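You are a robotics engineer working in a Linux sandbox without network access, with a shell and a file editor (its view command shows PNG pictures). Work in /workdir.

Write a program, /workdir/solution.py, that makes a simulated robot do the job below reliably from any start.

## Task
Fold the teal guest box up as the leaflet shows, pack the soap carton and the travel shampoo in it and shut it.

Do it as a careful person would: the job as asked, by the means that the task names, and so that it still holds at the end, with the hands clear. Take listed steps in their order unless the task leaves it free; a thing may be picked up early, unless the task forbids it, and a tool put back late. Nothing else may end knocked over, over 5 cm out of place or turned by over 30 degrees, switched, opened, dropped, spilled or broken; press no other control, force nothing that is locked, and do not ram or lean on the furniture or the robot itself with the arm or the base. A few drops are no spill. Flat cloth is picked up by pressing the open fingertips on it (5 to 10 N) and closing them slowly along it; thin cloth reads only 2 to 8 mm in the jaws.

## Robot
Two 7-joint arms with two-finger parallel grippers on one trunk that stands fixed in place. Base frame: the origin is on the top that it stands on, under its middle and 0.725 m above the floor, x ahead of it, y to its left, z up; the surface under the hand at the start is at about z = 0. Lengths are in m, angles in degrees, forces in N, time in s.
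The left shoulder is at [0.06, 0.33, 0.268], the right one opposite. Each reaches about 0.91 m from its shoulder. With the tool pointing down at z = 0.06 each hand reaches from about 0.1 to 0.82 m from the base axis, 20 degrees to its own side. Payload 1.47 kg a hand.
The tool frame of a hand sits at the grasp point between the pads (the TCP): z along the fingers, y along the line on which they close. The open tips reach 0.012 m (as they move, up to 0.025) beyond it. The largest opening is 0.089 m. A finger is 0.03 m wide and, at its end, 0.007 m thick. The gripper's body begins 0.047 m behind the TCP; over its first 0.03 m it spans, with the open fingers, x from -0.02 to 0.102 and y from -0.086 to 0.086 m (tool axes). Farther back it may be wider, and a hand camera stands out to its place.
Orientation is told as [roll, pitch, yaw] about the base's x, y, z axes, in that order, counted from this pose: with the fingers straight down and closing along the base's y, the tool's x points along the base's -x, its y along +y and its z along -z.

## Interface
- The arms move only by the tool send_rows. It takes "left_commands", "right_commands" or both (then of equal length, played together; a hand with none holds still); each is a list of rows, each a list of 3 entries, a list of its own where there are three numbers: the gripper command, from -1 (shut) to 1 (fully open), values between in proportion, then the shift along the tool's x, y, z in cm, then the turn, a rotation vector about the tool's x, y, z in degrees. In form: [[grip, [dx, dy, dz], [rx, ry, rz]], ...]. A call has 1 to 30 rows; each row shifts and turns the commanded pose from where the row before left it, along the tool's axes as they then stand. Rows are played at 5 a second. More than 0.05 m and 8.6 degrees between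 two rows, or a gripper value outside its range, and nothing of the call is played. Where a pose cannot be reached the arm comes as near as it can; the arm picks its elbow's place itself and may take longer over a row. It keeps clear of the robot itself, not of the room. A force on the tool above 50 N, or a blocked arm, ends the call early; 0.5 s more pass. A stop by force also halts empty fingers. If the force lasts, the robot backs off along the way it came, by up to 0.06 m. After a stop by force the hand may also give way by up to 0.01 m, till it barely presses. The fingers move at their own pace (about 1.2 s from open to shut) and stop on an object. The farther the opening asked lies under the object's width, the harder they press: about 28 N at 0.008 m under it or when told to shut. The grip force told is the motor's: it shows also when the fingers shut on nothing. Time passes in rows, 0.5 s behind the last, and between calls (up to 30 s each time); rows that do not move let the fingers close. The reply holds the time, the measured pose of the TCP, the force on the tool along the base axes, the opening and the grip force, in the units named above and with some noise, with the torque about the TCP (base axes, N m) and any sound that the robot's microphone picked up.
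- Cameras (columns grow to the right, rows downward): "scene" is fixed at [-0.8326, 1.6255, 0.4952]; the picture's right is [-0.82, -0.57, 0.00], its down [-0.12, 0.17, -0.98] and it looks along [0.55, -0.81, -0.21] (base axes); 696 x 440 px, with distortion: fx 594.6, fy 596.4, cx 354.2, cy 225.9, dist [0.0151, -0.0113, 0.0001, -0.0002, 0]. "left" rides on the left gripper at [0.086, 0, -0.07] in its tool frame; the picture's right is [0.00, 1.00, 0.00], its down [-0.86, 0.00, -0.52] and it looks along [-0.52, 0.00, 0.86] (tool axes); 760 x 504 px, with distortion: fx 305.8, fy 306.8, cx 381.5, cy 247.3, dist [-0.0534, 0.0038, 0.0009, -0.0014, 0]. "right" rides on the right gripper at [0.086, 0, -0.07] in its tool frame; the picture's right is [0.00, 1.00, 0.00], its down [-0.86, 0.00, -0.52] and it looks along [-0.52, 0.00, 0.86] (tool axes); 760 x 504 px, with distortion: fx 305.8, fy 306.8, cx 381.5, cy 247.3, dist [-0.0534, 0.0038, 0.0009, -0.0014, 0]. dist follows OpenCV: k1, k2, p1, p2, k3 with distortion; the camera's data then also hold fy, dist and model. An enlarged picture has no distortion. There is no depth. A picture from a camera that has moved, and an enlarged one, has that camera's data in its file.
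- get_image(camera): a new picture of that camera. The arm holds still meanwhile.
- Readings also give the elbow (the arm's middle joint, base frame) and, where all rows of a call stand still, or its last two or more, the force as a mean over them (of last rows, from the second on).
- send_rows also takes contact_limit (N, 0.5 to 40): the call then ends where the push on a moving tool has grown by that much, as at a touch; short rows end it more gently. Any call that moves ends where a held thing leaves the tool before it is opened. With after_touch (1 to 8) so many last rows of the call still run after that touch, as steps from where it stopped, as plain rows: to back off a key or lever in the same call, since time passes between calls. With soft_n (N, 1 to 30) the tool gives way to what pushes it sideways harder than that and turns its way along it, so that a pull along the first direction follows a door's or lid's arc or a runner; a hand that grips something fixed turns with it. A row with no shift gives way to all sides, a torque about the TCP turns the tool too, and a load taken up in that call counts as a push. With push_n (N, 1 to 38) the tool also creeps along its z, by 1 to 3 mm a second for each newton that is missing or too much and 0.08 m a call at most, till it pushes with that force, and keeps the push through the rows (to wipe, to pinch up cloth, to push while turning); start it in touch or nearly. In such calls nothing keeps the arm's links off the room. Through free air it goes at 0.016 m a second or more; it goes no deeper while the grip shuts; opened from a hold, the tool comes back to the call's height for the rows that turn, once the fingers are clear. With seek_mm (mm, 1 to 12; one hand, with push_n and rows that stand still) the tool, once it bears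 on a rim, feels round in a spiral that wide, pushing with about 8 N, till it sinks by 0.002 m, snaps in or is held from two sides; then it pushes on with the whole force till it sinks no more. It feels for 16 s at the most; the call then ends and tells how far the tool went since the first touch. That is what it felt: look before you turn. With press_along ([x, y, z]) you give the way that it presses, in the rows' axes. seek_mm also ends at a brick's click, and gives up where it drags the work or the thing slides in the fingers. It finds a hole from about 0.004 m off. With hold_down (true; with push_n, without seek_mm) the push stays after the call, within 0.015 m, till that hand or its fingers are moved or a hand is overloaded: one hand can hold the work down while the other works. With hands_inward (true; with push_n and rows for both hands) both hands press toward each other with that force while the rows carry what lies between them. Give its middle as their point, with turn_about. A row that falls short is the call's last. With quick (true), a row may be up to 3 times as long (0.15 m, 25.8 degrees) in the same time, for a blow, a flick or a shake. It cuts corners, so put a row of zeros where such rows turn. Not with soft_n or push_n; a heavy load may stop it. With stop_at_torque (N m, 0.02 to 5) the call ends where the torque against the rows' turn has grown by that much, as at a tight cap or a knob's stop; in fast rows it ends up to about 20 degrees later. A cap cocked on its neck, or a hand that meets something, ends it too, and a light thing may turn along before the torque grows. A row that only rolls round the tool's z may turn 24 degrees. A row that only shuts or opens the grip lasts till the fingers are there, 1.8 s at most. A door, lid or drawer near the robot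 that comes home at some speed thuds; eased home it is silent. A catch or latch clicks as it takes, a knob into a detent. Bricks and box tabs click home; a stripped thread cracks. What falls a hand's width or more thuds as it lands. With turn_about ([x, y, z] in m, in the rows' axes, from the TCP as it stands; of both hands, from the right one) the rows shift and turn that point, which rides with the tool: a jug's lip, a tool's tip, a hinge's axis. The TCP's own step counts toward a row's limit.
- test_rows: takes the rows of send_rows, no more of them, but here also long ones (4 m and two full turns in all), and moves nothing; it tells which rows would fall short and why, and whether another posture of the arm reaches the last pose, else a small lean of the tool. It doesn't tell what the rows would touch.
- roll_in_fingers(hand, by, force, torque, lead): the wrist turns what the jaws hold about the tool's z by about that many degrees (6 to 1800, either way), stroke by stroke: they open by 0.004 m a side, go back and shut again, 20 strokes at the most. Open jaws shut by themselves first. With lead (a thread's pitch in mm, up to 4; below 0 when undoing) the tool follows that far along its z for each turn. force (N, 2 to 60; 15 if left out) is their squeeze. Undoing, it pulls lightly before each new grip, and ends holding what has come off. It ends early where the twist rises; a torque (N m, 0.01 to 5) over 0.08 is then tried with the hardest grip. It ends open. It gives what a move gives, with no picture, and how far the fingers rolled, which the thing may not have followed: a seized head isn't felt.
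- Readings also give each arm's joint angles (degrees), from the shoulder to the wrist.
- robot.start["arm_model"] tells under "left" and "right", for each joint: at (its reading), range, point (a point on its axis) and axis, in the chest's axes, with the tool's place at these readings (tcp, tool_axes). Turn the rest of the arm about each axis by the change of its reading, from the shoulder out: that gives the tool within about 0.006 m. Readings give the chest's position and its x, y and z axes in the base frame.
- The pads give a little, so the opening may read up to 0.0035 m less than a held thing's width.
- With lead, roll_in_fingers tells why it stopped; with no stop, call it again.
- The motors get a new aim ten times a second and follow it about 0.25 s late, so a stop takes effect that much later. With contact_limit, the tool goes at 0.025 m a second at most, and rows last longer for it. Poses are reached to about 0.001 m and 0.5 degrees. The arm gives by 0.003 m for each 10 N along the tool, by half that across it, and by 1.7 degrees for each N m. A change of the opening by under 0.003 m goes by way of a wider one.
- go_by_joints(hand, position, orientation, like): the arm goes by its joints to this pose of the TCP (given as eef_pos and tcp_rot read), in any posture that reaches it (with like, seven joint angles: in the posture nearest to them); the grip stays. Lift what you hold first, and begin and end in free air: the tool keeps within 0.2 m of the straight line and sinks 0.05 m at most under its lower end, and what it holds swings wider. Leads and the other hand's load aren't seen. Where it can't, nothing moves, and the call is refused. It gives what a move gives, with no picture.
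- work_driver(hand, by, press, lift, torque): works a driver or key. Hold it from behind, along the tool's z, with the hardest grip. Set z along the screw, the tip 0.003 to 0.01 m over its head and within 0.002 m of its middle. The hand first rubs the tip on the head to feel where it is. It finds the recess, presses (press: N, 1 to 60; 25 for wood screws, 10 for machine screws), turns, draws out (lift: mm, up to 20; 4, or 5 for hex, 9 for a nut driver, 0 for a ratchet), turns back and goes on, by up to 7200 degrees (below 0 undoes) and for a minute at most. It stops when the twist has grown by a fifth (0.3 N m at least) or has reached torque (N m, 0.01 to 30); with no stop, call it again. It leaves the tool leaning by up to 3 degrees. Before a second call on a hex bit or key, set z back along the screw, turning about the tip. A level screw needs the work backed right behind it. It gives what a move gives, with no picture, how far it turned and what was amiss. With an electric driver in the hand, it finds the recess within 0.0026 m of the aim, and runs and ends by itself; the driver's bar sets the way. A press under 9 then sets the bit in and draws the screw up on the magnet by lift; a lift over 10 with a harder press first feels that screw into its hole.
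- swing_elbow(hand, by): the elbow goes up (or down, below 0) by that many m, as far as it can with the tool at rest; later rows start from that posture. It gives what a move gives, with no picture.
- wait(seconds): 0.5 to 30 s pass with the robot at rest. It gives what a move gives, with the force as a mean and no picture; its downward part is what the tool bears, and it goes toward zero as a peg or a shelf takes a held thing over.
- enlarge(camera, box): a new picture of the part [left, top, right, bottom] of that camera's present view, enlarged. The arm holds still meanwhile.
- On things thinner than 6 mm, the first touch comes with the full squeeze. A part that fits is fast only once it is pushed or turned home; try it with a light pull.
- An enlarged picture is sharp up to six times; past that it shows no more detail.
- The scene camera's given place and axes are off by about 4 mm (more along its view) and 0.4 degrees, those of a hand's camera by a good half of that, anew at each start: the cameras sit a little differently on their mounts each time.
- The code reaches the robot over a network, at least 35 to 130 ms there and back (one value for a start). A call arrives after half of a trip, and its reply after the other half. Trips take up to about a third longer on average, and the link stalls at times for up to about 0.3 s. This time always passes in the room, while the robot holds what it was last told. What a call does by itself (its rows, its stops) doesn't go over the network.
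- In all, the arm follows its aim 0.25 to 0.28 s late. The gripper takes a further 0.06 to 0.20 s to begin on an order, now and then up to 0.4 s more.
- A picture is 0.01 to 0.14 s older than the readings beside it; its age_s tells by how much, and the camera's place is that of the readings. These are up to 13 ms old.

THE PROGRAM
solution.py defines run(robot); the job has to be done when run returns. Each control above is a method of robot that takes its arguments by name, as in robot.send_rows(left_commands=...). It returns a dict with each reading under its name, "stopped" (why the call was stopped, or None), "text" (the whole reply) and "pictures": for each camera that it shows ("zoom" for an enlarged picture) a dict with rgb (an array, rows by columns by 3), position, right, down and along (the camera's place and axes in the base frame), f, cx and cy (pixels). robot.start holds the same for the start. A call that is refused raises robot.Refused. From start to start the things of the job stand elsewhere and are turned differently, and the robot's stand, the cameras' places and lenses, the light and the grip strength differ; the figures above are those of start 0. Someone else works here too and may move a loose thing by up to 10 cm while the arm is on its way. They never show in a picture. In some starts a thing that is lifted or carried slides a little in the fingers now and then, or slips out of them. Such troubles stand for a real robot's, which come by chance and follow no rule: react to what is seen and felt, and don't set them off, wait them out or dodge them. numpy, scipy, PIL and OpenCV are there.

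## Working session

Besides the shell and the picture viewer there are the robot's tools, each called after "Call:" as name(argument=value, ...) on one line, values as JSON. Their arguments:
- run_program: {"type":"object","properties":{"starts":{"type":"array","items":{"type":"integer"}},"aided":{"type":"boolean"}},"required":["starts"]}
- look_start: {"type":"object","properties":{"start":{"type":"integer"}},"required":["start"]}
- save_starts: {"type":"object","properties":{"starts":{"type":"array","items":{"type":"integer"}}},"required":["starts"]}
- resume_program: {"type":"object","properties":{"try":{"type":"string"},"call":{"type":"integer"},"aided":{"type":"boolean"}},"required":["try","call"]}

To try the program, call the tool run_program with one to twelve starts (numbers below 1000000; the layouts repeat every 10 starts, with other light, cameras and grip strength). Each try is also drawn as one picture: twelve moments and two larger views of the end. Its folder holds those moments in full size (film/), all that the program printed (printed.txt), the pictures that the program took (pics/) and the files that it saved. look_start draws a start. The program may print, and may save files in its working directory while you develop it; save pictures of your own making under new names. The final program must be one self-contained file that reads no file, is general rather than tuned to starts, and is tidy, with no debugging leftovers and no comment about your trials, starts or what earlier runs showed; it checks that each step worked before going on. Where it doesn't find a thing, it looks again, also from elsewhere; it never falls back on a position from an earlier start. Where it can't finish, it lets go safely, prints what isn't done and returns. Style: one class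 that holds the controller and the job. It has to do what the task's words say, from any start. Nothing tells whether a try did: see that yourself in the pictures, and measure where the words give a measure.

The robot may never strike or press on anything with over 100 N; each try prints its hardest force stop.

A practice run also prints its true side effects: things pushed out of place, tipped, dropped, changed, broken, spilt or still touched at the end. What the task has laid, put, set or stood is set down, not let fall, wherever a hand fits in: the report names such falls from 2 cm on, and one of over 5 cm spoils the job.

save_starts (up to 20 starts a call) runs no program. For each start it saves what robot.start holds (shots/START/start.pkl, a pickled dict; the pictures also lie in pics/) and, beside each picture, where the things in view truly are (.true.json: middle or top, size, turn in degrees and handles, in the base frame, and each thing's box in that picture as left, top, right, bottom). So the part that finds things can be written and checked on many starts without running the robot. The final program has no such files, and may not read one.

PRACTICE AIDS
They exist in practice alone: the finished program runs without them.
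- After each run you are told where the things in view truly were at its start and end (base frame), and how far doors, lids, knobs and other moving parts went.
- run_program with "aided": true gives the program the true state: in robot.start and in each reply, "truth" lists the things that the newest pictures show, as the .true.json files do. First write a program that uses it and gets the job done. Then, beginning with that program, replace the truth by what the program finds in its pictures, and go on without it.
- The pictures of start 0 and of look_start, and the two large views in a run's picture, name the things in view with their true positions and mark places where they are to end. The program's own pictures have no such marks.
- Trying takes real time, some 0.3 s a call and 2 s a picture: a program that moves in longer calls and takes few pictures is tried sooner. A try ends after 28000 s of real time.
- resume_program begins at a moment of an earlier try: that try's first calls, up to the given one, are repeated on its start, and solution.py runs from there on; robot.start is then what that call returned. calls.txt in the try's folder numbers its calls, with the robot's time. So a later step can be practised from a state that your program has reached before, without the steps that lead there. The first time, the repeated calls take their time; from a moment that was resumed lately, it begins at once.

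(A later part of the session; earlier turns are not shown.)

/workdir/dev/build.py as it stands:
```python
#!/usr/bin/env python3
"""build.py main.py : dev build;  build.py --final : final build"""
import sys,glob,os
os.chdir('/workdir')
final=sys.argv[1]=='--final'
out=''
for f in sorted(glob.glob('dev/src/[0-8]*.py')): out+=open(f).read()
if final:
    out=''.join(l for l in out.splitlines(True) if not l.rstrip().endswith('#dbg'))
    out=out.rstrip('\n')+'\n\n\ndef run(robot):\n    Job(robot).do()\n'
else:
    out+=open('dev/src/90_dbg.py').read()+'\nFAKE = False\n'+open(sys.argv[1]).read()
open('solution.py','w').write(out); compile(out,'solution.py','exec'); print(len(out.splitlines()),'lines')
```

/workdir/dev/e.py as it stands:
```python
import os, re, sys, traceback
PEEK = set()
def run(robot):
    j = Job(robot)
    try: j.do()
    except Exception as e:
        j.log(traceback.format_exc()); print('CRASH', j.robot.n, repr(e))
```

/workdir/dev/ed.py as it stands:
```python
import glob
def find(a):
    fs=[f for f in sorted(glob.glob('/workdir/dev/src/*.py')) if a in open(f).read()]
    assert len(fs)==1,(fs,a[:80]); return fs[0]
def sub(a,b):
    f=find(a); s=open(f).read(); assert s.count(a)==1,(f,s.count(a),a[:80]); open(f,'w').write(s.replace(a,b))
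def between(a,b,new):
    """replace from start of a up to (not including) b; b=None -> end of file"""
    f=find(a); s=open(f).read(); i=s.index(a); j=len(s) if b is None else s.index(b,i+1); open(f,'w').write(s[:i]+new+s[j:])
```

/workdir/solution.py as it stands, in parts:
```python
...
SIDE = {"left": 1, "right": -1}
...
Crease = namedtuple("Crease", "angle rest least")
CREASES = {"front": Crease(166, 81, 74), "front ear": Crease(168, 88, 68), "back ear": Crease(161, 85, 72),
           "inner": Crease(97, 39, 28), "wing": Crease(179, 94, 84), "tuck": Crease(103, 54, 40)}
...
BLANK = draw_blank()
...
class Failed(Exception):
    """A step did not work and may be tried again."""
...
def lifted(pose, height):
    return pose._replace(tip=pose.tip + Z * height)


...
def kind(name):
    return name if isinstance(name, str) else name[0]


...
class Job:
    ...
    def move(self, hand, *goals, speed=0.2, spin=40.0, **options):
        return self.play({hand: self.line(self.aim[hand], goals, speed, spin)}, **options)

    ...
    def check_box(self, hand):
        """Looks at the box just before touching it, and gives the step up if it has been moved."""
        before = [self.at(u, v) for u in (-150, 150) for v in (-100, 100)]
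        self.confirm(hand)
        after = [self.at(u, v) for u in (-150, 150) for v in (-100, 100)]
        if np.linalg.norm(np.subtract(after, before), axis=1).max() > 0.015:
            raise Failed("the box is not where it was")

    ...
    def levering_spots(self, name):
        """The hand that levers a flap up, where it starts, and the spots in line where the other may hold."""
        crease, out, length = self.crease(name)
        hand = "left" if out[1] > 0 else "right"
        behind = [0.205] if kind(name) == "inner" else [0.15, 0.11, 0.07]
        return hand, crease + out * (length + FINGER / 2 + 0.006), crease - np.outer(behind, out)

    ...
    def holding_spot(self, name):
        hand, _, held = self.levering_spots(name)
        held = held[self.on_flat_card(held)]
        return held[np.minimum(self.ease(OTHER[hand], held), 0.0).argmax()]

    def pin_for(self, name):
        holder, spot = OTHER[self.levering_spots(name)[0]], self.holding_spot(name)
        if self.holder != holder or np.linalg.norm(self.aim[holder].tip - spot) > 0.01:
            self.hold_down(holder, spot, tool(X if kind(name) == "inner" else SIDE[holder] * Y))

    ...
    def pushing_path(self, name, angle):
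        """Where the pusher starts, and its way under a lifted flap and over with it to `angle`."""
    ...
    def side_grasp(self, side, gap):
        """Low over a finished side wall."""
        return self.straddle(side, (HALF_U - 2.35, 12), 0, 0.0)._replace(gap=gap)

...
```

```bash
cd /workdir; P=1 J=1 W=230 dev/lg.sh 046_start408 238 244; P=1 J=1 W=230 dev/lg.sh 046_start400 113 117; grep -h '!!!!' runs/04[346]_start*/printed.txt | sort | uniq -c | sort -k1,1nr | head; cat dev/src/40_flat.py
```

```text
238 press_on<hold_down<pin_for l p=[0.288 0.028 0.001] e=[-0.1 -0.5 3.1]/0 F=[-2.9,3.0,8.2] w=0.0 j=[13 10 38 148 -14 26 63] 
239 press_on<hold_down<pin_for l p=[0.288 0.028 0.001] e=[-0. -0.5 3.]/0 F=[-5.5,5.2,18.5] w=0.0 j=[13 10 38 148 -14 26 64] 
240 fold_flap<crease_once<step r p=[0.295 -0.255 0.005] e=[-1.1 -0.3 -0.6]/0 F=[0.2,0.4,-0.9] w=0.0 O=[-5 5 20] j=[16 -16 3 174 2 22 104] 
241 touch_down<lever<fold_flap r p=[0.295 -0.255 -0.] e=[-1.1 -0.3 1.9]/0 F=[-0.1,0.9,0.8] w=0.0 j=[15 -14 3 174 2 20 104] row 3 (right hand): the force on the tool passed its limit at 50 N 
242 press_against<lever<fold_flap r p=[0.295 -0.252 -0.] e=[-0.5 -0.4 -0.2]/0 F=[0.4,-0.2,-0.5] w=0.0 j=[16 -14 3 174 2 20 105] 
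243 press_against<lever<fold_flap r p=[0.296 -0.251 -0.] e=[-0.1 -0.9 0.]/0 F=[0.2,-0.2,-0.3] w=0.0 j=[16 -14 3 174 3 20 105] 
244 press_against<lever<fold_flap r p=[0.295 -0.248 -0.] e=[-0.4 -0.5 0.]/0 F=[0.2,-0.6,-0.9] w=0.0 j=[16 -14 4 173 3 20 106] 
113 press_on<hold_down<pin_for l p=[0.137 0.042 0.002] e=[-0.3 -1.1 3.2]/0 F=[-1.5,4.5,12.1] w=0.1 j=[33 -7 46 164 13 22 156] 
114 press_on<hold_down<pin_for l p=[0.138 0.042 0.002] e=[-0.2 -1.3 3.1]/0 F=[-4.0,4.2,15.8] w=0.1 j=[33 -7 46 164 13 22 156] 
115 fold_flap<crease_once<raise_a_handle l p=[0.143 0.041 0.002] e=[-184.2 -2.3 -4.1]/87 F=[-0.1,0.1,0.3] w=0.1 j=[32 -6 45 163 12 22 153] row 2 (left hand): the force on the tool passed its limit at 50 N 
116 touch_down<lever<fold_flap l p=[0.143 0.04 0.002] e=[-0.1 -0.3 3.8]/0 F=[0.2,0.8,0.0] w=0.1 j=[32 -6 45 163 12 22 153] row 2 (left hand): touch
117 press_against<lever<fold_flap l p=[0.14 0.041 0.002] e=[0.1 -0.1 -0.2]/0 F=[-0.3,0.4,-0.4] w=0.1 j=[32 -6 45 163 12 22 153] 
    # ------------------------------------------------------------------ creasing the flat blank

    def drag(self, shift):
        """One stroke with open fingertips pressed on the blank, which follows them only part of the way."""
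        spots, plans = self.flat_spots(), []
        for share in (1.0, 0.7, 0.4):
            stroke = share * unit(shift) * min(np.linalg.norm(shift) / DRAG_FOLLOWS, 0.17)
            for hand in HANDS:
                axes = tool(SIDE[hand] * Y + X)
                stays_on = np.all([self.on_flat_card(spots + slip * stroke + across * axes[:, 1])
                                   for slip in (0, 1 - DRAG_FOLLOWS) for across in (-0.04, 0.04)], axis=0)
                ease = np.minimum(self.ease(hand, spots), self.ease(hand, spots + stroke))
                off_middle = np.linalg.norm(spots - self.at(0, 50), axis=1)
                merit = np.minimum(ease, 0.01) + 0.02 * share - 0.03 * off_middle + stays_on
                plans.append((merit.max(), hand, Pose(spots[merit.argmax()] + Z * 0.01, axes, OPEN), stroke))
        _, hand, start, stroke = max(plans, key=lambda plan: plan[0])
        self.make_room(hand, start.tip, start.tip + stroke)
        self.travel(hand, lifted(start, 0.09), 0.08, then=[start, start._replace(tip=start.tip + stroke)])
        self.check_box(hand)
        self.move(hand, start)
        self.touch_down(hand)
        self.move(hand, self.shifted(hand, -Z * 0.005), self.shifted(hand, stroke - Z * 0.005), speed=0.025)
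        self.centre = self.centre + DRAG_FOLLOWS * stroke
        self.rise(hand, 0.1)
        self.confirm(hand)

    def crease(self, name):
        """A point under the crease of a flap that lies on the table, the way out, and the flap's length."""
        panel = BLANK[name]
        out = self.axes @ panel.out
        beside_notch = (-20 if out[1] > 0 else 20) * (name == "front")
        return (self.at(panel.crease[0] + beside_notch, panel.crease[1]), out,
                np.max((panel.outline - panel.crease) @ panel.out) / 1000)

    def levering_spots(self, name):
        """The hand that levers a flap up, where it starts, and the spots in line where the other may hold."""
        crease, out, length = self.crease(name)
        hand = "left" if out[1] > 0 else "right"
        behind = [0.205] if kind(name) == "inner" else [0.15, 0.11, 0.07]
        return hand, crease + out * (length + FINGER / 2 + 0.006), crease - np.outer(behind, out)

    def first_handle(self):
        """The flap that is easiest to raise as a handle, and the shift of the blank that this needs, if any."""
        steps = np.arange(-0.4, 0.401, 0.01)
        shifts = np.array([(x, y, 0.0) for x in steps for y in steps])
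        lengths, plans = np.linalg.norm(shifts, axis=1), []
        front = self.centre[0] + (self.corners() @ self.axes.T)[:, 0].max()
        for name in ("front", ("back ear", 1), ("back ear", -1)):
            if name == "front" and abs(wrap(heading(self.axes[:, 0]) - 90)) > 75:
                continue
            hand, start, held = self.levering_spots(name)
            ease = np.minimum.reduce([self.ease(hand, start + shifts), self.ease(hand, self.crease(name)[0] + shifts),
                                      self.ease(OTHER[hand], held[-1] + shifts),
                                      max(FRONT_LIMIT, front) - front - shifts[:, 0] + 0.01])
            merit = np.minimum(ease, 0.02) - 0.06 * lengths + 0.02 * (name == "front")
            near_enough = ease[lengths.argmin()] > min(ease[merit.argmax()] - 0.015, -0.003)
            plans.append((merit.max(), name, None if near_enough else shifts[merit.argmax()]))
        return max(plans, key=lambda plan: plan[0])[1:]

    def holding_spot(self, name):
        hand, _, held = self.levering_spots(name)
        held = held[self.on_flat_card(held)]
        return held[np.minimum(self.ease(OTHER[hand], held), 0.0).argmax()]

    def pin_for(self, name):
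        holder, spot = OTHER[self.levering_spots(name)[0]], self.holding_spot(name)
        if self.holder != holder or np.linalg.norm(self.aim[holder].tip - spot) > 0.01:
            self.hold_down(holder, spot, tool(X if kind(name) == "inner" else SIDE[holder] * Y))

    def pusher_poses(self, name, places):
        """The pushing hand with its fingertips' inner edge at each (reach from the crease, height)."""
        crease, out, _ = self.crease(name)
        hand, start, _ = self.levering_spots(name)
        along = np.cross(Z, out)
        away = along * np.sign(np.dot(along, start - self.shoulder(hand)))
        upright = turn(np.cross(Z, away), np.clip(-400 * self.ease(hand, start), 0, 12)) @ tool(out)
        holder, poses = np.dot(crease - self.holding_spot(name), out), []
        for reach, height in places:
            most = 28 if reach >= 0 else min(28, max(0, heading([-reach, height]) - 4))
            axes = turn(along, np.clip((0.13 - holder - reach - FINGER / 2) / 0.0017, 0, most)) @ upright
            poses.append(Pose(crease + out * reach + Z * height + axes[:, 0] * FINGER / 2, axes, 0.0))
        return poses

    def pushing_path(self, name, angle):
        """Where the pusher starts, and its way under a lifted flap and over with it to `angle`."""
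        length = self.crease(name)[2]
        radius, half = length - 0.02, CARD / 2000
        angles = np.linspace(90, angle, 2 + int((angle - 90) / 10))
        poses = self.pusher_poses(name, [(length + 0.006, 0.006), (length * cosd(35), 0.012),
                                         (length * cosd(62), length * sind(62) - 0.009)]
                                  + [(radius * cosd(a) + half * sind(a), radius * sind(a) + half * (1 - cosd(a)))
                                     for a in angles])
        if name == "front":
            aside = SIDE[self.levering_spots(name)[0]] * 0.098 * self.axes[:, 0]
            poses[4:] = [pose._replace(tip=pose.tip + aside) for pose in poses[4:]]
        return poses[0], poses[1:]

    def lever(self, hand, name):
        """Presses the fingertips against a flat flap's cut edge and swings it up by friction."""
        _, out, length = self.crease(name)
        self.touch_down(hand, floor=-0.002)
        if self.press_against(hand, -out, 0.022):
            radius = length - PRELOAD
            arc = self.pusher_poses(name, [(radius * cosd(a), radius * sind(a)) for a in np.r_[0:20:1.5, 20:65:3]])
            offset = self.aim[hand].tip - arc[0].tip
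            self.play({hand: [pose._replace(tip=pose.tip + offset) for pose in arc[1:]]})
            self.move(hand, *self.pusher_poses(name, [(length * 0.8, length), (length + 0.01, length * 0.7)]), speed=0.1)
        self.rise(hand, 0.03)

    def fold_flap(self, name, angle):
        """Shut fingers lift a flap off the table, get under it and push it over; the other hand holds the blank."""
        hand, start, _ = self.levering_spots(name)
        length = self.crease(name)[2]
        outside, over = self.pushing_path(name, angle)
        self.make_room(hand, start)
        self.travel(hand, lifted(outside, 0.07), 0.07, then=[outside, *over])
        self.check_box(hand)
        outside, over = self.pushing_path(name, angle)
        self.pin_for(name)
        self.move(hand, outside)
        if self.folds[name] < 12:
            self.lever(hand, name)
            self.move(hand, outside, speed=0.1)
        if not self.move(hand, *over, over[-1], over[-1], speed=0.05):
            self.peek('pushed', OTHER[hand])  #dbg
            self.move(hand, *over[-2:1:-1], speed=0.08)
        self.move(hand, *self.pusher_poses(name, [(length * 0.8, length * 0.8)]), lifted(outside, 0.07), speed=0.12)
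        self.true_up(hand)
        self.folds[name] = springs_back_to(name, angle)
        if name == "front":
            self.folds.update({("front ear", side): -30.0 for side in (1, -1)})
        self.confirm(hand)

    def stays_up(self, name):
        return self.folds[name] >= CREASES[kind(name)].least

    def crease_once(self, name, fold):
        """Creases a flap with `fold(name, angle)`; if it then rests a little too low, the next try goes farther."""
        fold(name, self.crease_angles[name])
        lacking = CREASES[kind(name)].least - self.folds[name]
        if 0 < lacking < 20:
            self.crease_angles[name] = min(self.crease_angles[name] + (lacking + 4) / SPRING, 179)

    def crease_till_it_stays(self, name, fold, x):
        """Creases a flap, with the blank's middle at `x`, till it rests high enough."""
        def step():
            if self.stands_at(x):
                self.crease_once(name, fold)
            else:
                self.carry("front", x)

        self.repeat(step, lambda: self.stays_up(name), f"the {kind(name)} flap does not stay up", tries=9)

    def pinch(self, hand, pose, then=(), gap=0.05):
        """Comes down along the fingers over a standing flap and shuts on it."""
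        above = Pose(pose.tip - pose.axes[:, 2] * 0.06, pose.axes, gap)
        self.travel(hand, above, max(0.08, above.tip[2]), then=[pose, *then])
        self.check_box(hand)
        self.move(hand, pose._replace(gap=gap), speed=0.1)
        self.grip_card(hand)

    def grip_card(self, hand):
        self.set_gap(hand, 0.0)
        if self.width(hand) < 0.0008:
            raise Failed("the fingers missed the card")
        if self.force(hand)[2] > 3:
            self.move(hand, self.shifted(hand, min(self.force(hand)[2] * 0.0003, 0.005) * Z))

    def let_go(self, hand, gap=0.035, flap=None):
        """Opens and draws back. An upright `flap` is first led back towards its resting angle."""
        if flap:
            self.move(hand, self.swung(self.aim[hand], flap, self.resting_lean(flap)), spin=25)
        self.set_gap(hand, gap)
        self.move(hand, self.shifted(hand, -self.aim[hand].axes[:, 2] * 0.06), speed=0.12)

    def resting_lean(self, name):
        return np.clip(self.folds[name] - 90, -25, 0)

    def carried_poses(self, grasp, centre, yaw):
        """The hand's poses that slide the blank to a new place, keeping it behind the table's front."""
        corners, swing = self.corners(), wrap(yaw - heading(self.axes[:, 0]))
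        tip, axes = self.axes.T @ (grasp.tip - self.centre), self.axes.T @ grasp.axes
        options = []
        for by in (swing, swing - 360 * np.sign(swing)):
            end = centre + turn(Z, yaw) @ tip
            poses = []
            for share in np.linspace(0, 1, 3 + int(abs(by) / 10))[1:]:
                frame = turn(Z, yaw - by * (1 - share))
                middle = (1 - share) * self.at(0, 70) + share * (centre + turn(Z, yaw) @ Y * 0.07)
                place = middle + frame @ (tip - Y * 0.07)
                place[0] -= max(0.0, place[0] + ((corners - tip) @ frame.T)[:, 0].max() - FRONT_LIMIT) * (share < 1)
                poses.append(Pose(place + Z * 0.001, frame @ axes, 0.0))
            options.append(poses[:-1] + [poses[-1]._replace(tip=end + Z * 0.001)])
        return options

    def handle_grasps(self, name):
        if name == "front":
            places, along = [self.at(u, -HALF_V, 29) for u in (-55, 0, 55)], self.axes[:, 0]
        else:
            places, along = [self.at(name[1] * 88.5, 85, 25)], self.axes[:, 1]
        return [(hand, Pose(place, tool(camera), 0.0)) for hand in HANDS for place in places for camera in (along, -along)]

    def carry(self, name, x):
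        """Takes a raised flap in the fingers and slides the blank by it to `x`, the lid towards the robot."""
        centre, plans = np.array([x, self.work_y, 0.0]), []
        for hand in HANDS:
            self.rise(hand, 0.08)
        for hand, grasp in self.handle_grasps(name):
            for poses in self.carried_poses(grasp, centre, 90):
                poses = [self.swung(grasp, name, self.resting_lean(name)), grasp] + poses
                merit = self.ease(hand, [pose.tip for pose in poses]).min()
                if merit > -0.05 and len(poses) < 26:
                    merit = min(merit, -self.best_posture(hand, poses)[0])
                else:
                    merit -= 1
                plans.append((min(merit, 0.01) - 0.0003 * len(poses), hand, poses))
        merit, hand, poses = max(plans, key=lambda plan: plan[0])
        self.log('   <carry', hand, merit, len(poses))  #dbg
        self.make_room(hand, *[pose.tip for pose in poses])
        self.pinch(hand, poses[0], poses[1:], gap=0.06)
        raised = self.aim[hand].tip[2] - poses[0].tip[2]
        self.move(hand, *[lifted(pose, raised) for pose in poses[1:]], lifted(poses[-1], raised - 0.001), speed=0.08, spin=25)
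        self.set_frame(centre, 90)
        self.let_go(hand, 0.05, name if name == "front" else None)
        self.confirm(hand)

    def stands_at(self, x, within=0.012):
        return (np.linalg.norm(self.centre[:2] - [x, self.work_y]) < within
                and abs(wrap(heading(self.axes[:, 0]) - 90)) < 300 * within)

    def raise_a_handle(self):
        """One step towards a creased front wall: drag the blank, raise a flap, or turn the blank by one."""
        for ear in (("back ear", 1), ("back ear", -1)):
            if self.folds[ear] > 40 and self.folds["front"] < 12 and not self.stands_at(FLAT_WORK, 0.025):
                return self.carry(ear, FLAT_WORK)
        name, shift = self.first_handle()
        if shift is not None and not self.stands_at(FLAT_WORK, 0.025):
            return self.drag(shift)
        if name == "front" or self.stands_at(FLAT_WORK, 0.025):
            return self.crease_once("front", self.fold_flap)
        self.fold_flap(name, 108)

    def crease_front_wall(self):
        self.repeat(self.raise_a_handle, lambda: self.stays_up("front"), "the front wall could not be raised", tries=16)

    def bring_to(self, x, within=0.012):
        self.repeat(lambda: self.carry("front", x), lambda: self.stands_at(x, within), "the box could not be slid into place")

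    def front_grasp(self, side):
        return Pose(self.at(side * 60, -HALF_V, 29), tool(side * self.axes[:, 0]), 0.0)

    def sweep_front_ear(self, name, angle):
        """One hand holds the front wall upright while the other creases its ear right round against it."""
        side, poses = name[1], []
        hand, holder = HANDS[side < 0], HANDS[side > 0]
        upright, lean = self.front_grasp(-side), self.resting_lean("front")
        self.make_room(holder, upright.tip)
        self.pinch(holder, self.swung(upright, "front", lean), [upright])
        self.move(holder, self.swung(self.aim[holder], "front", -lean), spin=25)
        for reached in np.linspace(min(self.folds[name], 70) - 15, angle, 16):
            along, normal = np.array([cosd(reached), sind(reached)]), np.array([sind(reached), -cosd(reached)])
            u, v = np.array([88.5, -HALF_V]) + 27 * along + stand_off(normal) * normal
            poses.append(Pose(self.at(side * u, v, 20), tool(side * self.axes[:, 0]), 0.0))
        back = [pose for pose in poses[-2::-1] if np.dot(pose.tip - self.at(side * 112, 0), side * self.axes[:, 0]) < 0]
        back.append(Pose(self.at(side * 128, -38, 20), poses[0].axes, 0.0))
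        self.travel(hand, poses[0], 0.08, then=poses + back)
        self.move(hand, *poses[1:], speed=0.06)
        self.peek('swept', hand)  #dbg
        self.move(hand, *back, speed=0.06)
        self.rise(hand, 0.08)
        self.folds[name] = springs_back_to(name, angle)
        if self.folds["front ear", -side] > 60:
            self.move(holder, self.shifted(holder, X * (BOX_WORK - self.centre[0])), speed=0.06)
            self.centre = np.r_[BOX_WORK, self.centre[1:]]
        self.let_go(holder, 0.04, "front")
        self.confirm(holder)

    def crease_front_ears(self):
        for side in (1, -1):
            self.crease_till_it_stays(("front ear", side), self.sweep_front_ear, FRONT_WORK)

    def inner_grasp(self, side, reach, outer, height, tilt=0.0, gap=0.0):
        """A pose along a standing inner wall, `height` above the point `reach` up the outer wall at the angle `outer`."""
        axes = turn(self.axes[:, 1], -side * tilt) @ tool(-self.axes[:, 1])
        foot = self.at(side * (HALF_U + reach * cosd(outer)), 0, CARD / 2 + reach * sind(outer))
        return Pose(foot - axes[:, 2] * height / 1000, axes, gap)

    def crease_rim(self, side):
        """Raises a side flap, clamps its inner wall and the narrow rim together, and bends them down at the rim."""
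        hand, top, loose = HANDS[side < 0], 89, 0.008
        start = self.folds["outer", side] * (self.folds["outer", side] > 8)
        taking = [(63, start, 14, 0, OPEN), (63, start, 14, 0, 0.04), (63, start, 14)]
        raising = [(62.7, outer, np.interp(outer, [5, 60], [14, 10.5])) for outer in np.linspace(start + 5, top, 12)]
        clamping = [(62.7, top, 10.5, 0, loose)] * 2 + [(WALL, top, -4, 0, loose)] * 2 + [(WALL, top, -4)] * 4
        bending = [(WALL, top + (5 - top) * share, 5.5 * share - 4, 15 * share) for share in np.linspace(0, 1, 13)]
        leaving = [(WALL, 14, 1.5, 7), (WALL, 24, 1.5)] + [(WALL, 24, 1.5, 0, 0.05)] * 2 + [(WALL, 24, 80, 0, 0.05)]
        taking, raising, clamping, bending, leaving = ([self.inner_grasp(side, *station) for station in stations]
                                                       for stations in (taking, raising, clamping, bending, leaving))
        taking[0] = taking[0]._replace(tip=taking[0].tip + side * self.axes[:, 0] * 0.012 * cosd(self.side_angle(side)))
        if self.locked:
            self.press_rim(self.locked[0])
        else:
            self.pin_for(("inner", side))
        self.travel(hand, taking[0], taking[0].tip[2] + 0.075, then=raising + bending)
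        self.move(hand, *taking[1:], speed=0.05)
        self.grip_card(hand)
        self.move(hand, *raising, speed=0.04)
        self.peek('raised', hand)  #dbg
        if self.move(hand, *clamping, speed=0.03) or self.width(hand) > 0.005:
            self.set_gap(hand, 0.04)
            raise Failed("the fingers caught on the rim")
        self.peek('clamped', hand)  #dbg
        self.move(hand, *bending[1:], bending[-1], speed=0.03, spin=20)
        self.peek('bent', hand)  #dbg
        self.move(hand, *leaving, speed=0.06)
        self.folds.update({("outer", side): 25.0, ("rim", side): 48.0, ("inner", side): 17.0})
        self.confirm(hand)

    def side_angle(self, side):
        """The inner wall's angle to the table."""
        return sum(self.folds[part, side] for part in ("outer", "rim", "inner"))

    def crease_rim_till_it_stays(self, side):
        self.repeat(lambda: self.crease_rim(side), lambda: self.folds["outer", side] > 15 and self.side_angle(side) > 74,
                    "a side wall's rim could not be creased")

    def crease_side_flaps(self):
        for side in (1, -1):
            for flap in ("back ear", "inner"):
                self.crease_till_it_stays((flap, side), self.fold_flap, BOX_WORK)
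            self.crease_rim_till_it_stays(side)
```

```bash
cd /workdir; cat dev/src/50_walls.py; cat dev/src/20_card.py
```

```text
    # ------------------------------------------------------------------ setting up the walls

    def ear_grasp(self, side, wall, lean, camera):
        """A pinch on a back ear with the back wall at the angle `wall` and the hand leaning forward."""
        tip = self.on_panel(("back ear", side), [side * 114.5, 85.3, CARD / 2], folds={"back": wall, ("back ear", side): 90}).tip
        return Pose(tip, turn(self.axes[:, 0], lean) @ tool(camera * self.axes[:, 1]), 0.0)

    def raise_back(self, side):
        """Swings the back wall up by its ears, hand over hand. The hand opposite `side` keeps hold."""
        first, second = HANDS[side < 0], HANDS[side > 0]
        start = np.clip(self.folds["back"], 0, 40)
        lower = [self.ear_grasp(side, wall, wall - 5, 1) for wall in np.linspace(start, 45, 10)]
        upper = [self.ear_grasp(-side, wall, wall - 63, -1) for wall in np.linspace(45, 90, 10)]
        self.make_room(first, self.at(0, 0))
        self.pinch(first, lower[0], lower, gap=0.035)
        self.move(first, *lower[1:], spin=20)
        self.folds.update(back=45.0, lid=-50.0)
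        self.pinch(second, upper[0], upper, gap=0.035)
        self.let_go(first)
        self.rise(first, 0.12)
        self.move(second, *upper[1:], spin=20)
        self.folds.update(back=89.0, lid=-40.0)

    def straddle(self, side, outer, lean, gap):
        """A pose over a side wall, given the outer fingertip's place (u, z) and the lean outward."""
        half = 500 * gap
        tip = self.at(side * (outer[0] - half * cosd(lean)), 0, outer[1] + half * sind(lean))
        return Pose(tip, turn(self.axes[:, 1], side * lean) @ tool(-self.axes[:, 1]), gap)

    def side_grasp(self, side, gap):
        """Low over a finished side wall."""
        return self.straddle(side, (HALF_U - 2.35, 12), 0, 0.0)._replace(gap=gap)

    def roll_side(self, side):
        """One finger raises the outer wall; the other rolls the inner wall over and strokes it down into its slots."""
        hand, lean, raising = HANDS[side < 0], 52, []
        for angle in np.linspace(self.folds["outer", side] - 3, 89, 14):
            slope, below = max(angle, 90 - lean), np.interp(angle, [25, 60], [6, 10])
            u = HALF_U + WALL * cosd(angle) - below * cosd(slope) + 1.2
            z = WALL * sind(angle) - below * sind(slope)
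            raising.append(self.straddle(side, (u, max(z, 8)), lean, OPEN))
        overhang = max(WALL * cosd(self.side_angle(side)) / 1000, 0.0)
        beside = raising[0]._replace(tip=raising[0].tip + side * self.axes[:, 0] * (0.016 + overhang))
        # The fingers follow their orders late: in small steps the outer one keeps the wall up all the same.
        tipping = [self.straddle(side, (92.5, 49), lean - 6 * share, OPEN - 0.041 * share) for share in np.linspace(0, 1, 13)]
        rolling = [self.straddle(side, (92.5, z), tilt, gap) for z, tilt, gap in (
            (49, 22, 0.044), (43, 0, 0.039), (37, 0, 0.032), (32, 0, 0.026), (22, 0, 0.02), (12, 0, 0.02)) for _ in range(3)]
        self.travel(hand, beside, beside.tip[2] + 0.08, then=raising + tipping[-1:] + rolling)
        self.rolled[side] = self.clicks
        self.peek('beside', hand)  #dbg
        self.move(hand, *raising, *tipping, *tipping[-1:] * 2, speed=0.04, spin=20)
        self.peek('outer up', hand)  #dbg
        if self.width(hand) > tipping[-1].gap + 0.006 or self.move(hand, *rolling, speed=0.03, spin=20, contact_limit=25):
            self.let_go(hand, 0.07)
            raise Failed("a side wall jammed between the fingers")
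        self.stroke_down(side)

    def stroke_down(self, side):
        """Fingers astride a rolled side wall squeeze it lightly and draw its inner wall down, against the ears inside."""
        hand, loose, tight = HANDS[side < 0], self.side_grasp(side, 0.012), self.side_grasp(side, 0.0055)
        self.move(hand, *[loose] * 3, *[tight] * 4, speed=0.03)
        self.centre = self.centre + self.axes[:, 0] * (self.axes[:, 0] @ (self.measured(hand).tip - tight.tip))
        self.peek('shut', hand)  #dbg
        for _ in range(3):
            if self.tabs_heard(side) < 2:
                self.move(hand, *[loose] * 2, *[lifted(loose, 0.01)] * 2, *[lifted(tight, 0.01)] * 4, speed=0.03)
                self.move(hand, lifted(tight, -0.002), speed=0.012)
                self.peek('pulled', hand)  #dbg
        self.folds.update({(part, side): 90.0 for part in SIDE_WALL})
        self.let_go(hand, 0.03)

    def sprang_back(self, side):
        """Looks whether the side wall that was just let go of juts out over the table again."""
        view = self.view(HANDS[side < 0])
        sprung = {**self.folds, **{(part, side): angle for part, angle in SPRUNG.items()}}
        self.log('   <sprung', [round(self.cover([view], self.traced(f), self.place())) for f in (self.folds, sprung)])  #dbg
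        if max(self.folds, sprung, key=lambda folds: self.cover([view], self.traced(folds), self.place())) is sprung:
            self.folds = sprung
        elif not self.look(view):
            raise Failed("the box does not look as it should")
        return not self.rolled_over(side)

    def press_rim(self, side):
        """Open fingers press a side wall's tabs home; they stay there and hold the box."""
        hand = HANDS[side < 0]
        above = Pose(self.at(side * 88, 0, 68), tool(side * self.axes[:, 0]), 0.06)
        self.travel(hand, above, 0.08)
        self.move(hand, *[lifted(above, -0.015)] * 3, speed=0.015)
        self.peek('pressed', hand)  #dbg

    def tabs_heard(self, side):
        return self.clicks - self.rolled[side]

    def rolled_over(self, side):
        return self.tabs_heard(side) or self.folds["outer", side] > 72 and self.side_angle(side) > 200

    def press_home(self, side):
        """Presses on a rolled side wall, a little harder each time, till both its tabs have clicked."""
        hand = HANDS[side < 0]
        self.press_rim(side)
        for deeper in (0.0, 0.001, 0.001, 0.0):
            if self.tabs_heard(side) < 2:
                self.move(hand, *[self.shifted(hand, -Z * deeper)] * 3)

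    def note_locked(self, side):
        self.locked.append(side)
        for folds in (self.folds, self.last_seen):
            folds.update({(part, side): 90.0 for part in SIDE_WALL}, front=84.5, back=88.5)

    def lock_side(self, side):
        for _ in range(3):
            self.roll_side(side)
            if not self.sprang_back(side):
                break
        else:
            raise Failed("a side wall springs back")
        self.press_home(side)
        if self.tabs_heard(side) < 2:
            raise Failed("the tabs of a side wall did not click home")
        self.note_locked(side)

    def mend(self, side):
        """After a failed roll: a wall that stays up is stroked down and pressed again, any other has its rim creased anew."""
        if not self.rolled_over(side):
            self.crease_rim(side)
            del self.rolled[side]
            return self.crease_rim_till_it_stays(side)
        if self.tabs_heard(side) < 2:
            astride = self.side_grasp(side, 0.035)
            self.travel(HANDS[side < 0], lifted(astride, 0.07), 0.09, then=[astride])
            self.move(HANDS[side < 0], astride, speed=0.025, contact_limit=15)
            self.stroke_down(side)
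        self.press_home(side)
        self.note_locked(side)

    def lock_walls(self):
        self.bring_to(BOX_WORK, 0.01 if self.rolled else 0.02)
        for side in set(self.rolled) - set(self.locked):
            self.mend(side)
        if not self.locked:
            self.raise_back(self.roomy_side)
            self.lock_side(self.roomy_side)
            self.let_go(HANDS[self.roomy_side > 0])
        elif len(self.locked) == 1:
            self.press_rim(self.locked[0])
        if len(self.locked) == 1:
            self.lock_side(-self.locked[0])
        self.play({hand: self.line(self.aim[hand], [self.shifted(hand, Z * 0.05)]) for hand in HANDS})
        self.confirm(HANDS[self.roomy_side < 0])

    def set_up_walls(self):
        self.repeat(self.lock_walls, lambda: len(self.locked) == 2, "the side walls do not lock", tries=5)

    # ------------------------------------------------------------------ the box's shape

    def at(self, u, v, z=0.0):
        return self.centre + self.axes @ np.array([u, v, z]) / 1000

    def set_frame(self, centre, yaw):
        self.centre, self.axes = np.array([centre[0], centre[1], 0.0]), turn(Z, yaw)

    def placements(self, folds):
        """For each panel, the turn and the shift that take it from the flat blank to its folded place."""
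        placed = {None: (np.eye(3), np.zeros(3))}
        for name, panel in BLANK.items():
            frame, origin = placed[panel.parent]
            step = turn(np.cross(panel.out, Z), folds[name])
            placed[name] = frame @ step, origin + frame @ (panel.crease - step @ panel.crease)
        return placed

    def corners(self):
        """All corners of all panels, in metres from the box's middle along its own axes."""
        placed = self.placements(self.folds)
        return np.vstack([panel.outline @ placed[name][0].T + placed[name][1] for name, panel in BLANK.items()]) / 1000

    def swung(self, pose, name, degrees):
        """A pose carried along by a panel as it folds on by `degrees`."""
        frame, origin = self.placements(self.folds)[BLANK[name].parent]
        pivot = self.at(*(frame @ BLANK[name].crease + origin))
        step = turn(self.axes @ frame @ np.cross(BLANK[name].out, Z), degrees)
        return Pose(pivot + step @ (pose.tip - pivot), step @ pose.axes, pose.gap)

    def on_panel(self, name, point, axes=np.eye(3), folds=None):
        """A pose given on the flat blank, where its panel takes it; `folds` overrides some angles."""
        frame, origin = self.placements({**self.folds, **(folds or {})})[name]
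        return Pose(self.at(*(frame @ point + origin)), self.axes @ frame @ axes, 0.0)

    def lies_flat(self, name):
        return name is None or (self.folds[name] < 5 and self.lies_flat(BLANK[name].parent))

    def on_flat_card(self, points):
        """Whether each point lies well inside the big panels that are flat on the table."""
        u, v, _ = (1000 * (points - self.centre) @ self.axes).T
        nearest = -90 if self.lies_flat("front") else -35
        inside = (abs(u) < 65) & (v > nearest) & (v < 255)
        for side in (1, -1):
            if self.lies_flat(("inner", side)):
                inside |= (side * u > 0) & (side * u < 185) & (abs(v) < 35)
        return inside

    def flat_spots(self):
        spots = np.array([self.at(u, v, CARD) for u in range(-180, 181, 20) for v in range(-85, 251, 15)])
        return spots[self.on_flat_card(spots)]
```

```bash
cd /workdir; cat dev/src/70_lid.py
```

```text
    # ------------------------------------------------------------------ the lid

    def lid_lean(self):
        """How far the lid leans forward from upright."""
        return self.folds["back"] + self.folds["lid"] - 90

    def leaning(self, lean, tuck=0.0):
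        return {"lid": 90 - self.folds["back"] + lean, "tuck": tuck}

    def tuck_grasp(self, side, lean=HELD, tuck=0.0):
        outward = 10 if self.roomy(HANDS[side < 0]) else 5
        axes = tool(side * X, -Y * cosd(outward) - side * X * sind(outward))
        return self.on_panel("tuck", [side * 57, 259, CARD / 2], axes, self.leaning(lean, tuck))

    def take_lid(self, side):
        """A finger behind the tuck flap's edge stands the lid up; then the hand pinches the flap."""
        hand, grasp, poses = HANDS[side < 0], self.tuck_grasp(side), []
        for lean in np.linspace(min(self.lid_lean(), -10) - 7, 0, 8):
            gap = np.interp(lean, [-25, 0], [OPEN, 0.03])
            along = side * np.interp(lean, [-40, 0], [45 * self.roomy(hand), 45])
            edge = self.on_panel("tuck", [along, 284, 0], folds=self.leaning(lean)).tip
            poses.append(Pose(edge - self.axes[:, 1] * gap / 2 - Z * 0.023, tool(side * self.axes[:, 0]), gap))
        poses.append(grasp._replace(gap=0.02))
        self.make_room(hand, poses[0].tip, grasp.tip)
        self.travel(hand, poses[0], poses[0].tip[2] + 0.05, then=poses)
        self.move(hand, *poses[1:], speed=0.06)
        self.grip_card(hand)
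        self.folds.update(self.leaning(HELD))

    def sweep_wing(self, name, angle):
        """Creases a wing of the held lid right round against it; past square the hand turns with it."""
        side, poses = name[1], []
        hand, hinge = HANDS[side < 0], self.on_panel("lid", [side * 82.5, 192, CARD / 2])
        outward, up, forward = (hinge.axes * [side, 1, 1]).T
        for reached in np.linspace(min(self.folds[name], 70) - 15, angle, 18):
            along = outward * cosd(reached) + forward * sind(reached)
            normal = outward * sind(reached) - forward * cosd(reached)
            away = np.interp(reached, [90, 140], [0, 10])
            axes = tool(outward if reached < 90 else normal, -up * cosd(away) - forward * sind(away))
            poses.append(Pose(hinge.tip + (30 * along + stand_off(normal @ axes[:, :2]) * normal) / 1000, axes, 0.0))
        outside = Pose(hinge.tip + outward * 0.06 + forward * 0.03, poses[0].axes, 0.0)
        self.travel(hand, poses[0], 0.18, then=poses)
        self.move(hand, *poses[1:], speed=0.06, spin=30)
        self.peek('swept', hand)  #dbg
        back = [pose for pose in poses[-2::-1] if np.dot(pose.axes[:, 0], outward) < 0.999]
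        self.move(hand, *back, outside, speed=0.06, spin=30)
        self.rise(hand, 0.18)
        self.folds[name] = springs_back_to(name, angle)
        self.confirm(hand)

    def crease_wing(self, side):
        for _ in range(2):
            if not self.stays_up(("wing", side)):
                self.crease_once(("wing", side), self.sweep_wing)

    def crease_lid_flaps(self):
        side = self.roomy_side
        first, second = HANDS[side < 0], HANDS[side > 0]
        self.bring_to(BOX_WORK, 0.02)
        self.overview(first)
        self.take_lid(side)
        self.crease_wing(-side)
        top, rest, _ = CREASES["tuck"]
        creasing = [self.tuck_grasp(-side, -5 - 43 * share, top * share) for share in np.linspace(0, 1, 12)]
        self.pinch(second, self.tuck_grasp(-side), creasing, gap=0.035)
        self.let_go(first)
        self.crease_wing(side)
        self.move(second, creasing[0], speed=0.06, spin=20)
        self.folds.update(self.leaning(-5))
        front = Pose(self.on_panel("front", [side * 58, -103, CARD / 2]).tip, tool(-side * self.axes[:, 0]), 0.0)
        centre, yaw = np.array([CLOSING[0], side * CLOSING[1], 0.0]), 90 + side * CLOSING[2]
        turning = self.carried_poses(front, centre, yaw)[0]
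        self.pinch(first, front, turning, gap=0.03)
        self.move(second, *creasing[1:], creasing[-1], creasing[-1], speed=0.06, spin=20)
        self.peek('tuck', second); self.peek('tuck', first)  #dbg
        self.move(second, self.tuck_grasp(-side, -30, 75), self.tuck_grasp(-side, -12, rest), speed=0.06, spin=20)
        self.let_go(second, 0.05)
        self.folds.update(self.leaning(-11, rest))
        self.travel(second, Pose(np.array([0.3, -side * 0.22, 0.24]), tool(X), 0.08), 0.24)
        self.move(first, *turning, lifted(turning[-1], -0.001), speed=0.06, spin=25)
        self.set_frame(centre, yaw)
        self.let_go(first, 0.03)
        self.confirm(second)

    def ready_to_shut(self):
        off = wrap(heading(self.axes[:, 0]) - 90 - self.roomy_side * CLOSING[2])
        return abs(off) < 12 and np.linalg.norm(self.centre[:2] - [CLOSING[0], self.roomy_side * CLOSING[1]]) < 0.03

    def prepare_lid(self):
        self.repeat(self.crease_lid_flaps, self.ready_to_shut, "the lid's flaps could not be creased")

    def lid_presser(self, lean):
        """One fingertip on the lid's back; once the lid is low, the other stands behind the box and backs it."""
        along, back = np.interp(lean, [0, AJAR, 92], [95, 72, 80]), np.interp(lean, [-20, AJAR, 92], [15, 99.3 - AJAR, 8.5])
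        axes = turn(self.axes[:, 0], -back) @ tool(self.axes[:, 0] * np.sign(self.axes[0, 0]))
        touch = self.on_panel("lid", [0, 116.3 + along, 0], folds=self.leaning(lean)).tip
        return Pose(touch + axes[:, 1] * np.sign(axes[:, 1] @ self.axes[:, 1]) * 0.04, axes, 0.08)

    def from_the_front(self, point):
        """Open fingers that lean away from the box's front, their near corners either side of `point`."""
        axes = turn(self.axes[:, 0], 28) @ tool(-self.axes[:, 1])
        return Pose(point + axes[:, 0] * FINGER / 2, axes, 0.06)

    def shut_lid(self):
        """One hand lowers the lid; the other keeps the box from sliding and then bends the tuck flap in."""
        pusher, presser = HANDS[self.roomy_side < 0], HANDS[self.roomy_side > 0]
        stop = self.from_the_front(self.on_panel("front", [0, -100, -2.5]).tip)
        aside = self.from_the_front(self.at(0, -105, 42))
        high = self.from_the_front(self.at(0, -105, 135))
        self.travel(pusher, high, 0.12, then=[aside, stop, aside])
        self.check_box(pusher)
        stop = self.from_the_front(self.on_panel("front", [0, -100, -2.5]).tip)
        self.move(pusher, aside, stop, speed=0.08)
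        lowering = [self.lid_presser(lean) for lean in np.linspace(self.lid_lean() - 14, AJAR, 14)]
        self.travel(presser, lowering[0], 0.23, then=lowering + [self.lid_presser(92)])
        self.move(presser, *lowering[1:], speed=0.06, spin=20)
        self.peek('ajar', presser)  #dbg
        self.move(pusher, aside, high, speed=0.08)
        self.folds.update(self.leaning(AJAR, self.folds["tuck"]))
        if not self.look(self.view(pusher)) or self.lid_lean() < AJAR - 8:
            self.move(presser, *lowering[-2::-1], speed=0.06, spin=20)
            raise Failed("the lid's wings do not enter the box")
        bending = [self.from_the_front(self.on_panel("tuck", [0, 274, 0], folds=self.leaning(AJAR, tuck)).tip)
                   for tuck in np.linspace(self.folds["tuck"] - 20, 108, 14)]
        self.move(pusher, *bending, speed=0.04)
        self.peek('bent', presser); self.peek('bent', pusher)  #dbg
        self.move(presser, *[self.lid_presser(lean) for lean in (62, 65, 68)], speed=0.03, spin=15)
        self.peek('entered', presser)  #dbg
        self.move(pusher, self.shifted(pusher, -self.axes[:, 1] * 0.05 + Z * 0.015), high, speed=0.06)
        self.peek('released', pusher)  #dbg
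        self.move(presser, *[self.lid_presser(lean) for lean in (76, 82, 87, 93, 93)], speed=0.025, spin=15)
        self.peek('pressed', pusher)  #dbg
        self.move(presser, self.shifted(presser, self.axes[:, 1] * 0.004 + Z * 0.02), speed=0.03)
        self.rise(presser, 0.16)
        self.folds.update(self.leaning(92, 84))
        self.confirm(pusher)

    def close_box(self):
        self.repeat(self.shut_lid, lambda: self.lid_lean() > 82, "the lid does not stay shut", tries=2)
```

```bash
cd /workdir/dev; python3 - <<'EOF'
from ed import *
sub('''        beside_notch = (-20 if out[1] > 0 else 20) * (name == "front")
''','''        beside_notch = -20 * SIDE[self.levering_hand(name)] * (name == "front")
''')
sub('''    def crease(self, name):
''','''    def levering_hand(self, name):
        """The hand towards which a flap points; if it points straight ahead, the one that has less room."""
        return "left" if (self.axes @ BLANK[name].out)[1] > 0.07 * self.roomy_side else "right"

    def crease(self, name):
''')
sub('''        hand = "left" if out[1] > 0 else "right"
        behind = [0.205] if kind(name) == "inner" else [0.15, 0.11, 0.07]
        return hand, crease''','''        behind = [0.205] if kind(name) == "inner" else [0.15, 0.11, 0.07]
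        return self.levering_hand(name), crease''')
sub('''OTHER[self.levering_spots(name)[0]], self.holding_spot(name)''','''OTHER[self.levering_hand(name)], self.holding_spot(name)''')
sub('''SIDE[self.levering_spots(name)[0]] * 0.098''','''SIDE[self.levering_hand(name)] * 0.098''')
sub('''        self.check_box(hand)
        outside, over = self.pushing_path(name, angle)
        self.pin_for(name)
''','''        self.check_box(hand)
        if self.levering_hand(name) != hand:
            raise Failed("the box is not where it was")
        outside, over = self.pushing_path(name, angle)
        self.pin_for(name)
''')
sub('"front": Crease(166, 81, 74)','"front": Crease(170, 83, 76)')
sub('self.side_grasp(side, 0.012), self.side_grasp(side, 0.0055)','self.side_grasp(side, 0.012), self.side_grasp(side, 0.0025)')
sub('''*[lifted(loose, 0.01)] * 2, *[lifted(tight, 0.01)] * 4, speed=0.03)
                self.move(hand, lifted(tight, -0.002), speed=0.012)''','''*[lifted(loose, 0.012)] * 2, *[lifted(tight, 0.012)] * 4, speed=0.03)
                self.move(hand, lifted(tight, -0.006), speed=0.012)''')
EOF
cd ..; python3 dev/build.py dev/e.py; (TH=0.012 python3 dev/fake.py 0 3 > /tmp/f1 2>&1 & TH=0.012 python3 dev/fake.py 5 8 > /tmp/f2 2>&1; wait); cat /tmp/f1 /tmp/f2 | grep -v "press_rim\|sweep_front" | cut -c1-200; sed -i 's/> 0.07 \* self.roomy_side/> -0.07 * self.roomy_side/' solution.py;  (TH=0.012 python3 dev/fake.py 0 3 > /tmp/f1 2>&1 & TH=0.012 python3 dev/fake.py 5 8 > /tmp/f2 2>&1; wait); cat /tmp/f1 /tmp/f2 | grep -v "press_rim\|sweep_front" | cut -c1-200
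```

```text
2019 lines
The box is folded, packed and shut.
== 0 t= 20 44 171 245 419 546 603 692 720 calls 352 looks 43 cpu 12
   <pick shampoo right 1 0 <carry left -0.011599999999999989 22 <carry left 0.0088 4 <pick soap left -1 0 <pick shampoo right 1 0 drags 1
     travel<fold_flap<raise_a_handle r crowd0 0.023
     travel<fold_flap<raise_a_handle r crowd1 0.017
     lever<fold_flap<raise_a_handle hands -dist -0.012
     fold_flap<raise_a_handle<crease_front_wall hands -dist -0.010
     fold_flap<raise_a_handle<crease_front_wall r crowd1 0.015
     rise<carry<raise_a_handle r crowd1 0.017
     rise<travel<park r crowd0 0.031
     travel<park<make_room r crowd0 0.033
     travel<fold_flap<crease_side_flaps l dip 0.021
The box is folded, packed and shut.
== 3 t= 21 44 154 230 402 530 579 661 689 calls 338 looks 41 cpu 13
   <pick soap right -1 0 <carry left -0.011300000000000004 21 <carry left 0.0088 4 <pick soap right 1 0 <pick shampoo right 1 0 drags 0
     lever<fold_flap<raise_a_handle hands -dist -0.013
     fold_flap<raise_a_handle<crease_front_wall hands -dist -0.011
     travel<hold_down<pin_for hands -dist -0.005
     travel<park<make_room hands -dist -0.006
The box is folded, packed and shut.
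== 5 t= 18 39 143 218 390 516 571 660 688 calls 338 looks 41 cpu 11
   <pick shampoo left -1 -30 <carry left -0.011300000000000004 21 <carry left 0.0088 4 <pick soap right 1 0 <pick shampoo left 1 0 drags 0
The box is folded, packed and shut.
== 8 t= 17 39 149 224 395 522 589 671 699 calls 356 looks 42 cpu 13
   <pick soap left 1 15 <carry left -0.011300000000000046 21 <carry left 0.0088 4 <pick soap left 1 0 <pick shampoo right 1 30 <pick shampoo right 1 0 drags 0
     lever<fold_flap<raise_a_handle hands -dist -0.012
     fold_flap<raise_a_handle<crease_front_wall hands -dist -0.010
     stroke_down<roll_side<lock_side l miss 0.019
The box is folded, packed and shut.
== 0 t= 20 44 170 242 410 537 594 683 711 calls 348 looks 43 cpu 13
   <pick shampoo right 1 0 <carry left -0.011599999999999989 22 <carry left 0.0088 4 <pick soap left -1 0 <pick shampoo right 1 0 drags 1
     travel<fold_flap<raise_a_handle r crowd0 0.023
     travel<fold_flap<raise_a_handle r crowd1 0.017
     lever<fold_flap<raise_a_handle hands -dist -0.012
     fold_flap<raise_a_handle<crease_front_wall hands -dist -0.010
     fold_flap<raise_a_handle<crease_front_wall r crowd1 0.015
     rise<carry<raise_a_handle r crowd1 0.017
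     rise<travel<park r crowd0 0.031
     travel<park<make_room r crowd0 0.033
The box is folded, packed and shut.
== 3 t= 21 44 163 236 407 536 585 667 695 calls 346 looks 41 cpu 12
   <pick soap right -1 0 <carry left -0.011300000000000004 21 <carry left 0.0088 4 <pick soap right 1 0 <pick shampoo right 1 0 drags 0
     lever<fold_flap<raise_a_handle hands -dist -0.013
     fold_flap<raise_a_handle<crease_front_wall hands -dist -0.011
The box is folded, packed and shut.
== 5 t= 18 39 152 225 396 523 578 667 695 calls 346 looks 41 cpu 13
   <pick shampoo left -1 -30 <carry left -0.011300000000000004 21 <carry left 0.0088 4 <pick soap right 1 0 <pick shampoo left 1 0 drags 0
The box is folded, packed and shut.
== 8 t= 17 39 158 230 402 529 596 678 706 calls 363 looks 42 cpu 12
   <pick soap left 1 15 <carry left -0.011300000000000046 21 <carry left 0.0088 4 <pick soap left 1 0 <pick shampoo right 1 30 <pick shampoo right 1 0 drags 0
     lever<fold_flap<raise_a_handle hands -dist -0.012
     fold_flap<raise_a_handle<crease_front_wall hands -dist -0.010
     stroke_down<roll_side<lock_side l miss 0.019
```

```bash
cd /workdir/dev; python3 - <<'EOF'
from ed import *
sub('the one that has less room."""','the one that has more room."""')
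sub('> 0.07 * self.roomy_side else','> -0.07 * self.roomy_side else')
EOF
cd ..; python3 dev/build.py dev/e.py; for f in runs/04[46]_start*/log.txt; do python3 - $f <<'EOF'
import re,sys
best={}
for l in open(sys.argv[1]):
    m=re.match(r'\[(\d+) \d+s\] (\S+) (\w) .*CROWD([01])=([\d.]+)',l)
    if m and float(m[5])>0.015: best[m[2]+' '+m[3]]=max(best.get(m[2]+' '+m[3],0),float(m[5]))
if best: print(sys.argv[1][5:17],best)
EOF
done
```

```text
2019 lines
044_start300 {'hands_off<repeat<set_up_walls r': 0.052, 'by_joints<true_up<rise r': 0.053, 'travel<survey<repeat r': 0.042}
044_start301 {'fold_flap<crease_once<step r': 0.026}
044_start302 {'pick<move_away<repeat r': 0.021, 'rise<travel<bring_over r': 0.024, 'rise<hands_off<repeat r': 0.022, 'by_joints<true_up<rise r': 0.021, 'travel<survey<repeat r': 0.019}
044_start303 {'rise<hands_off<repeat l': 0.023, 'hands_off<repeat<set_up_walls l': 0.067, 'travel<survey<repeat l': 0.057}
044_start304 {'by_joints<<genexpr><travel r': 0.044, 'travel<survey<repeat r': 0.069, 'fold_flap<crease_once<step r': 0.016, 'rise<hands_off<repeat r': 0.034, 'hands_off<repeat<set_up_walls r': 0.074, 'by_joints<true_up<rise r': 0.077}
044_start305 {'fold_flap<crease_once<step l': 0.016, 'hands_off<repeat<set_up_walls l': 0.057, 'travel<survey<repeat l': 0.047}
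044_start307 {'hands_off<repeat<set_up_walls r': 0.038, 'travel<survey<repeat r': 0.029}
044_start308 {'hands_off<repeat<set_up_walls l': 0.053, 'by_joints<true_up<rise l': 0.056, 'travel<survey<repeat l': 0.045}
044_start329 {'fold_flap<crease_once<step r': 0.019}
046_start401 {'fold_flap<crease_once<step r': 0.018}
046_start405 {'fold_flap<crease_once<step l': 0.02}
046_start407 {'by_joints<travel<pinch r': 0.027}
046_start427 {'fold_flap<crease_once<step r': 0.016}
```

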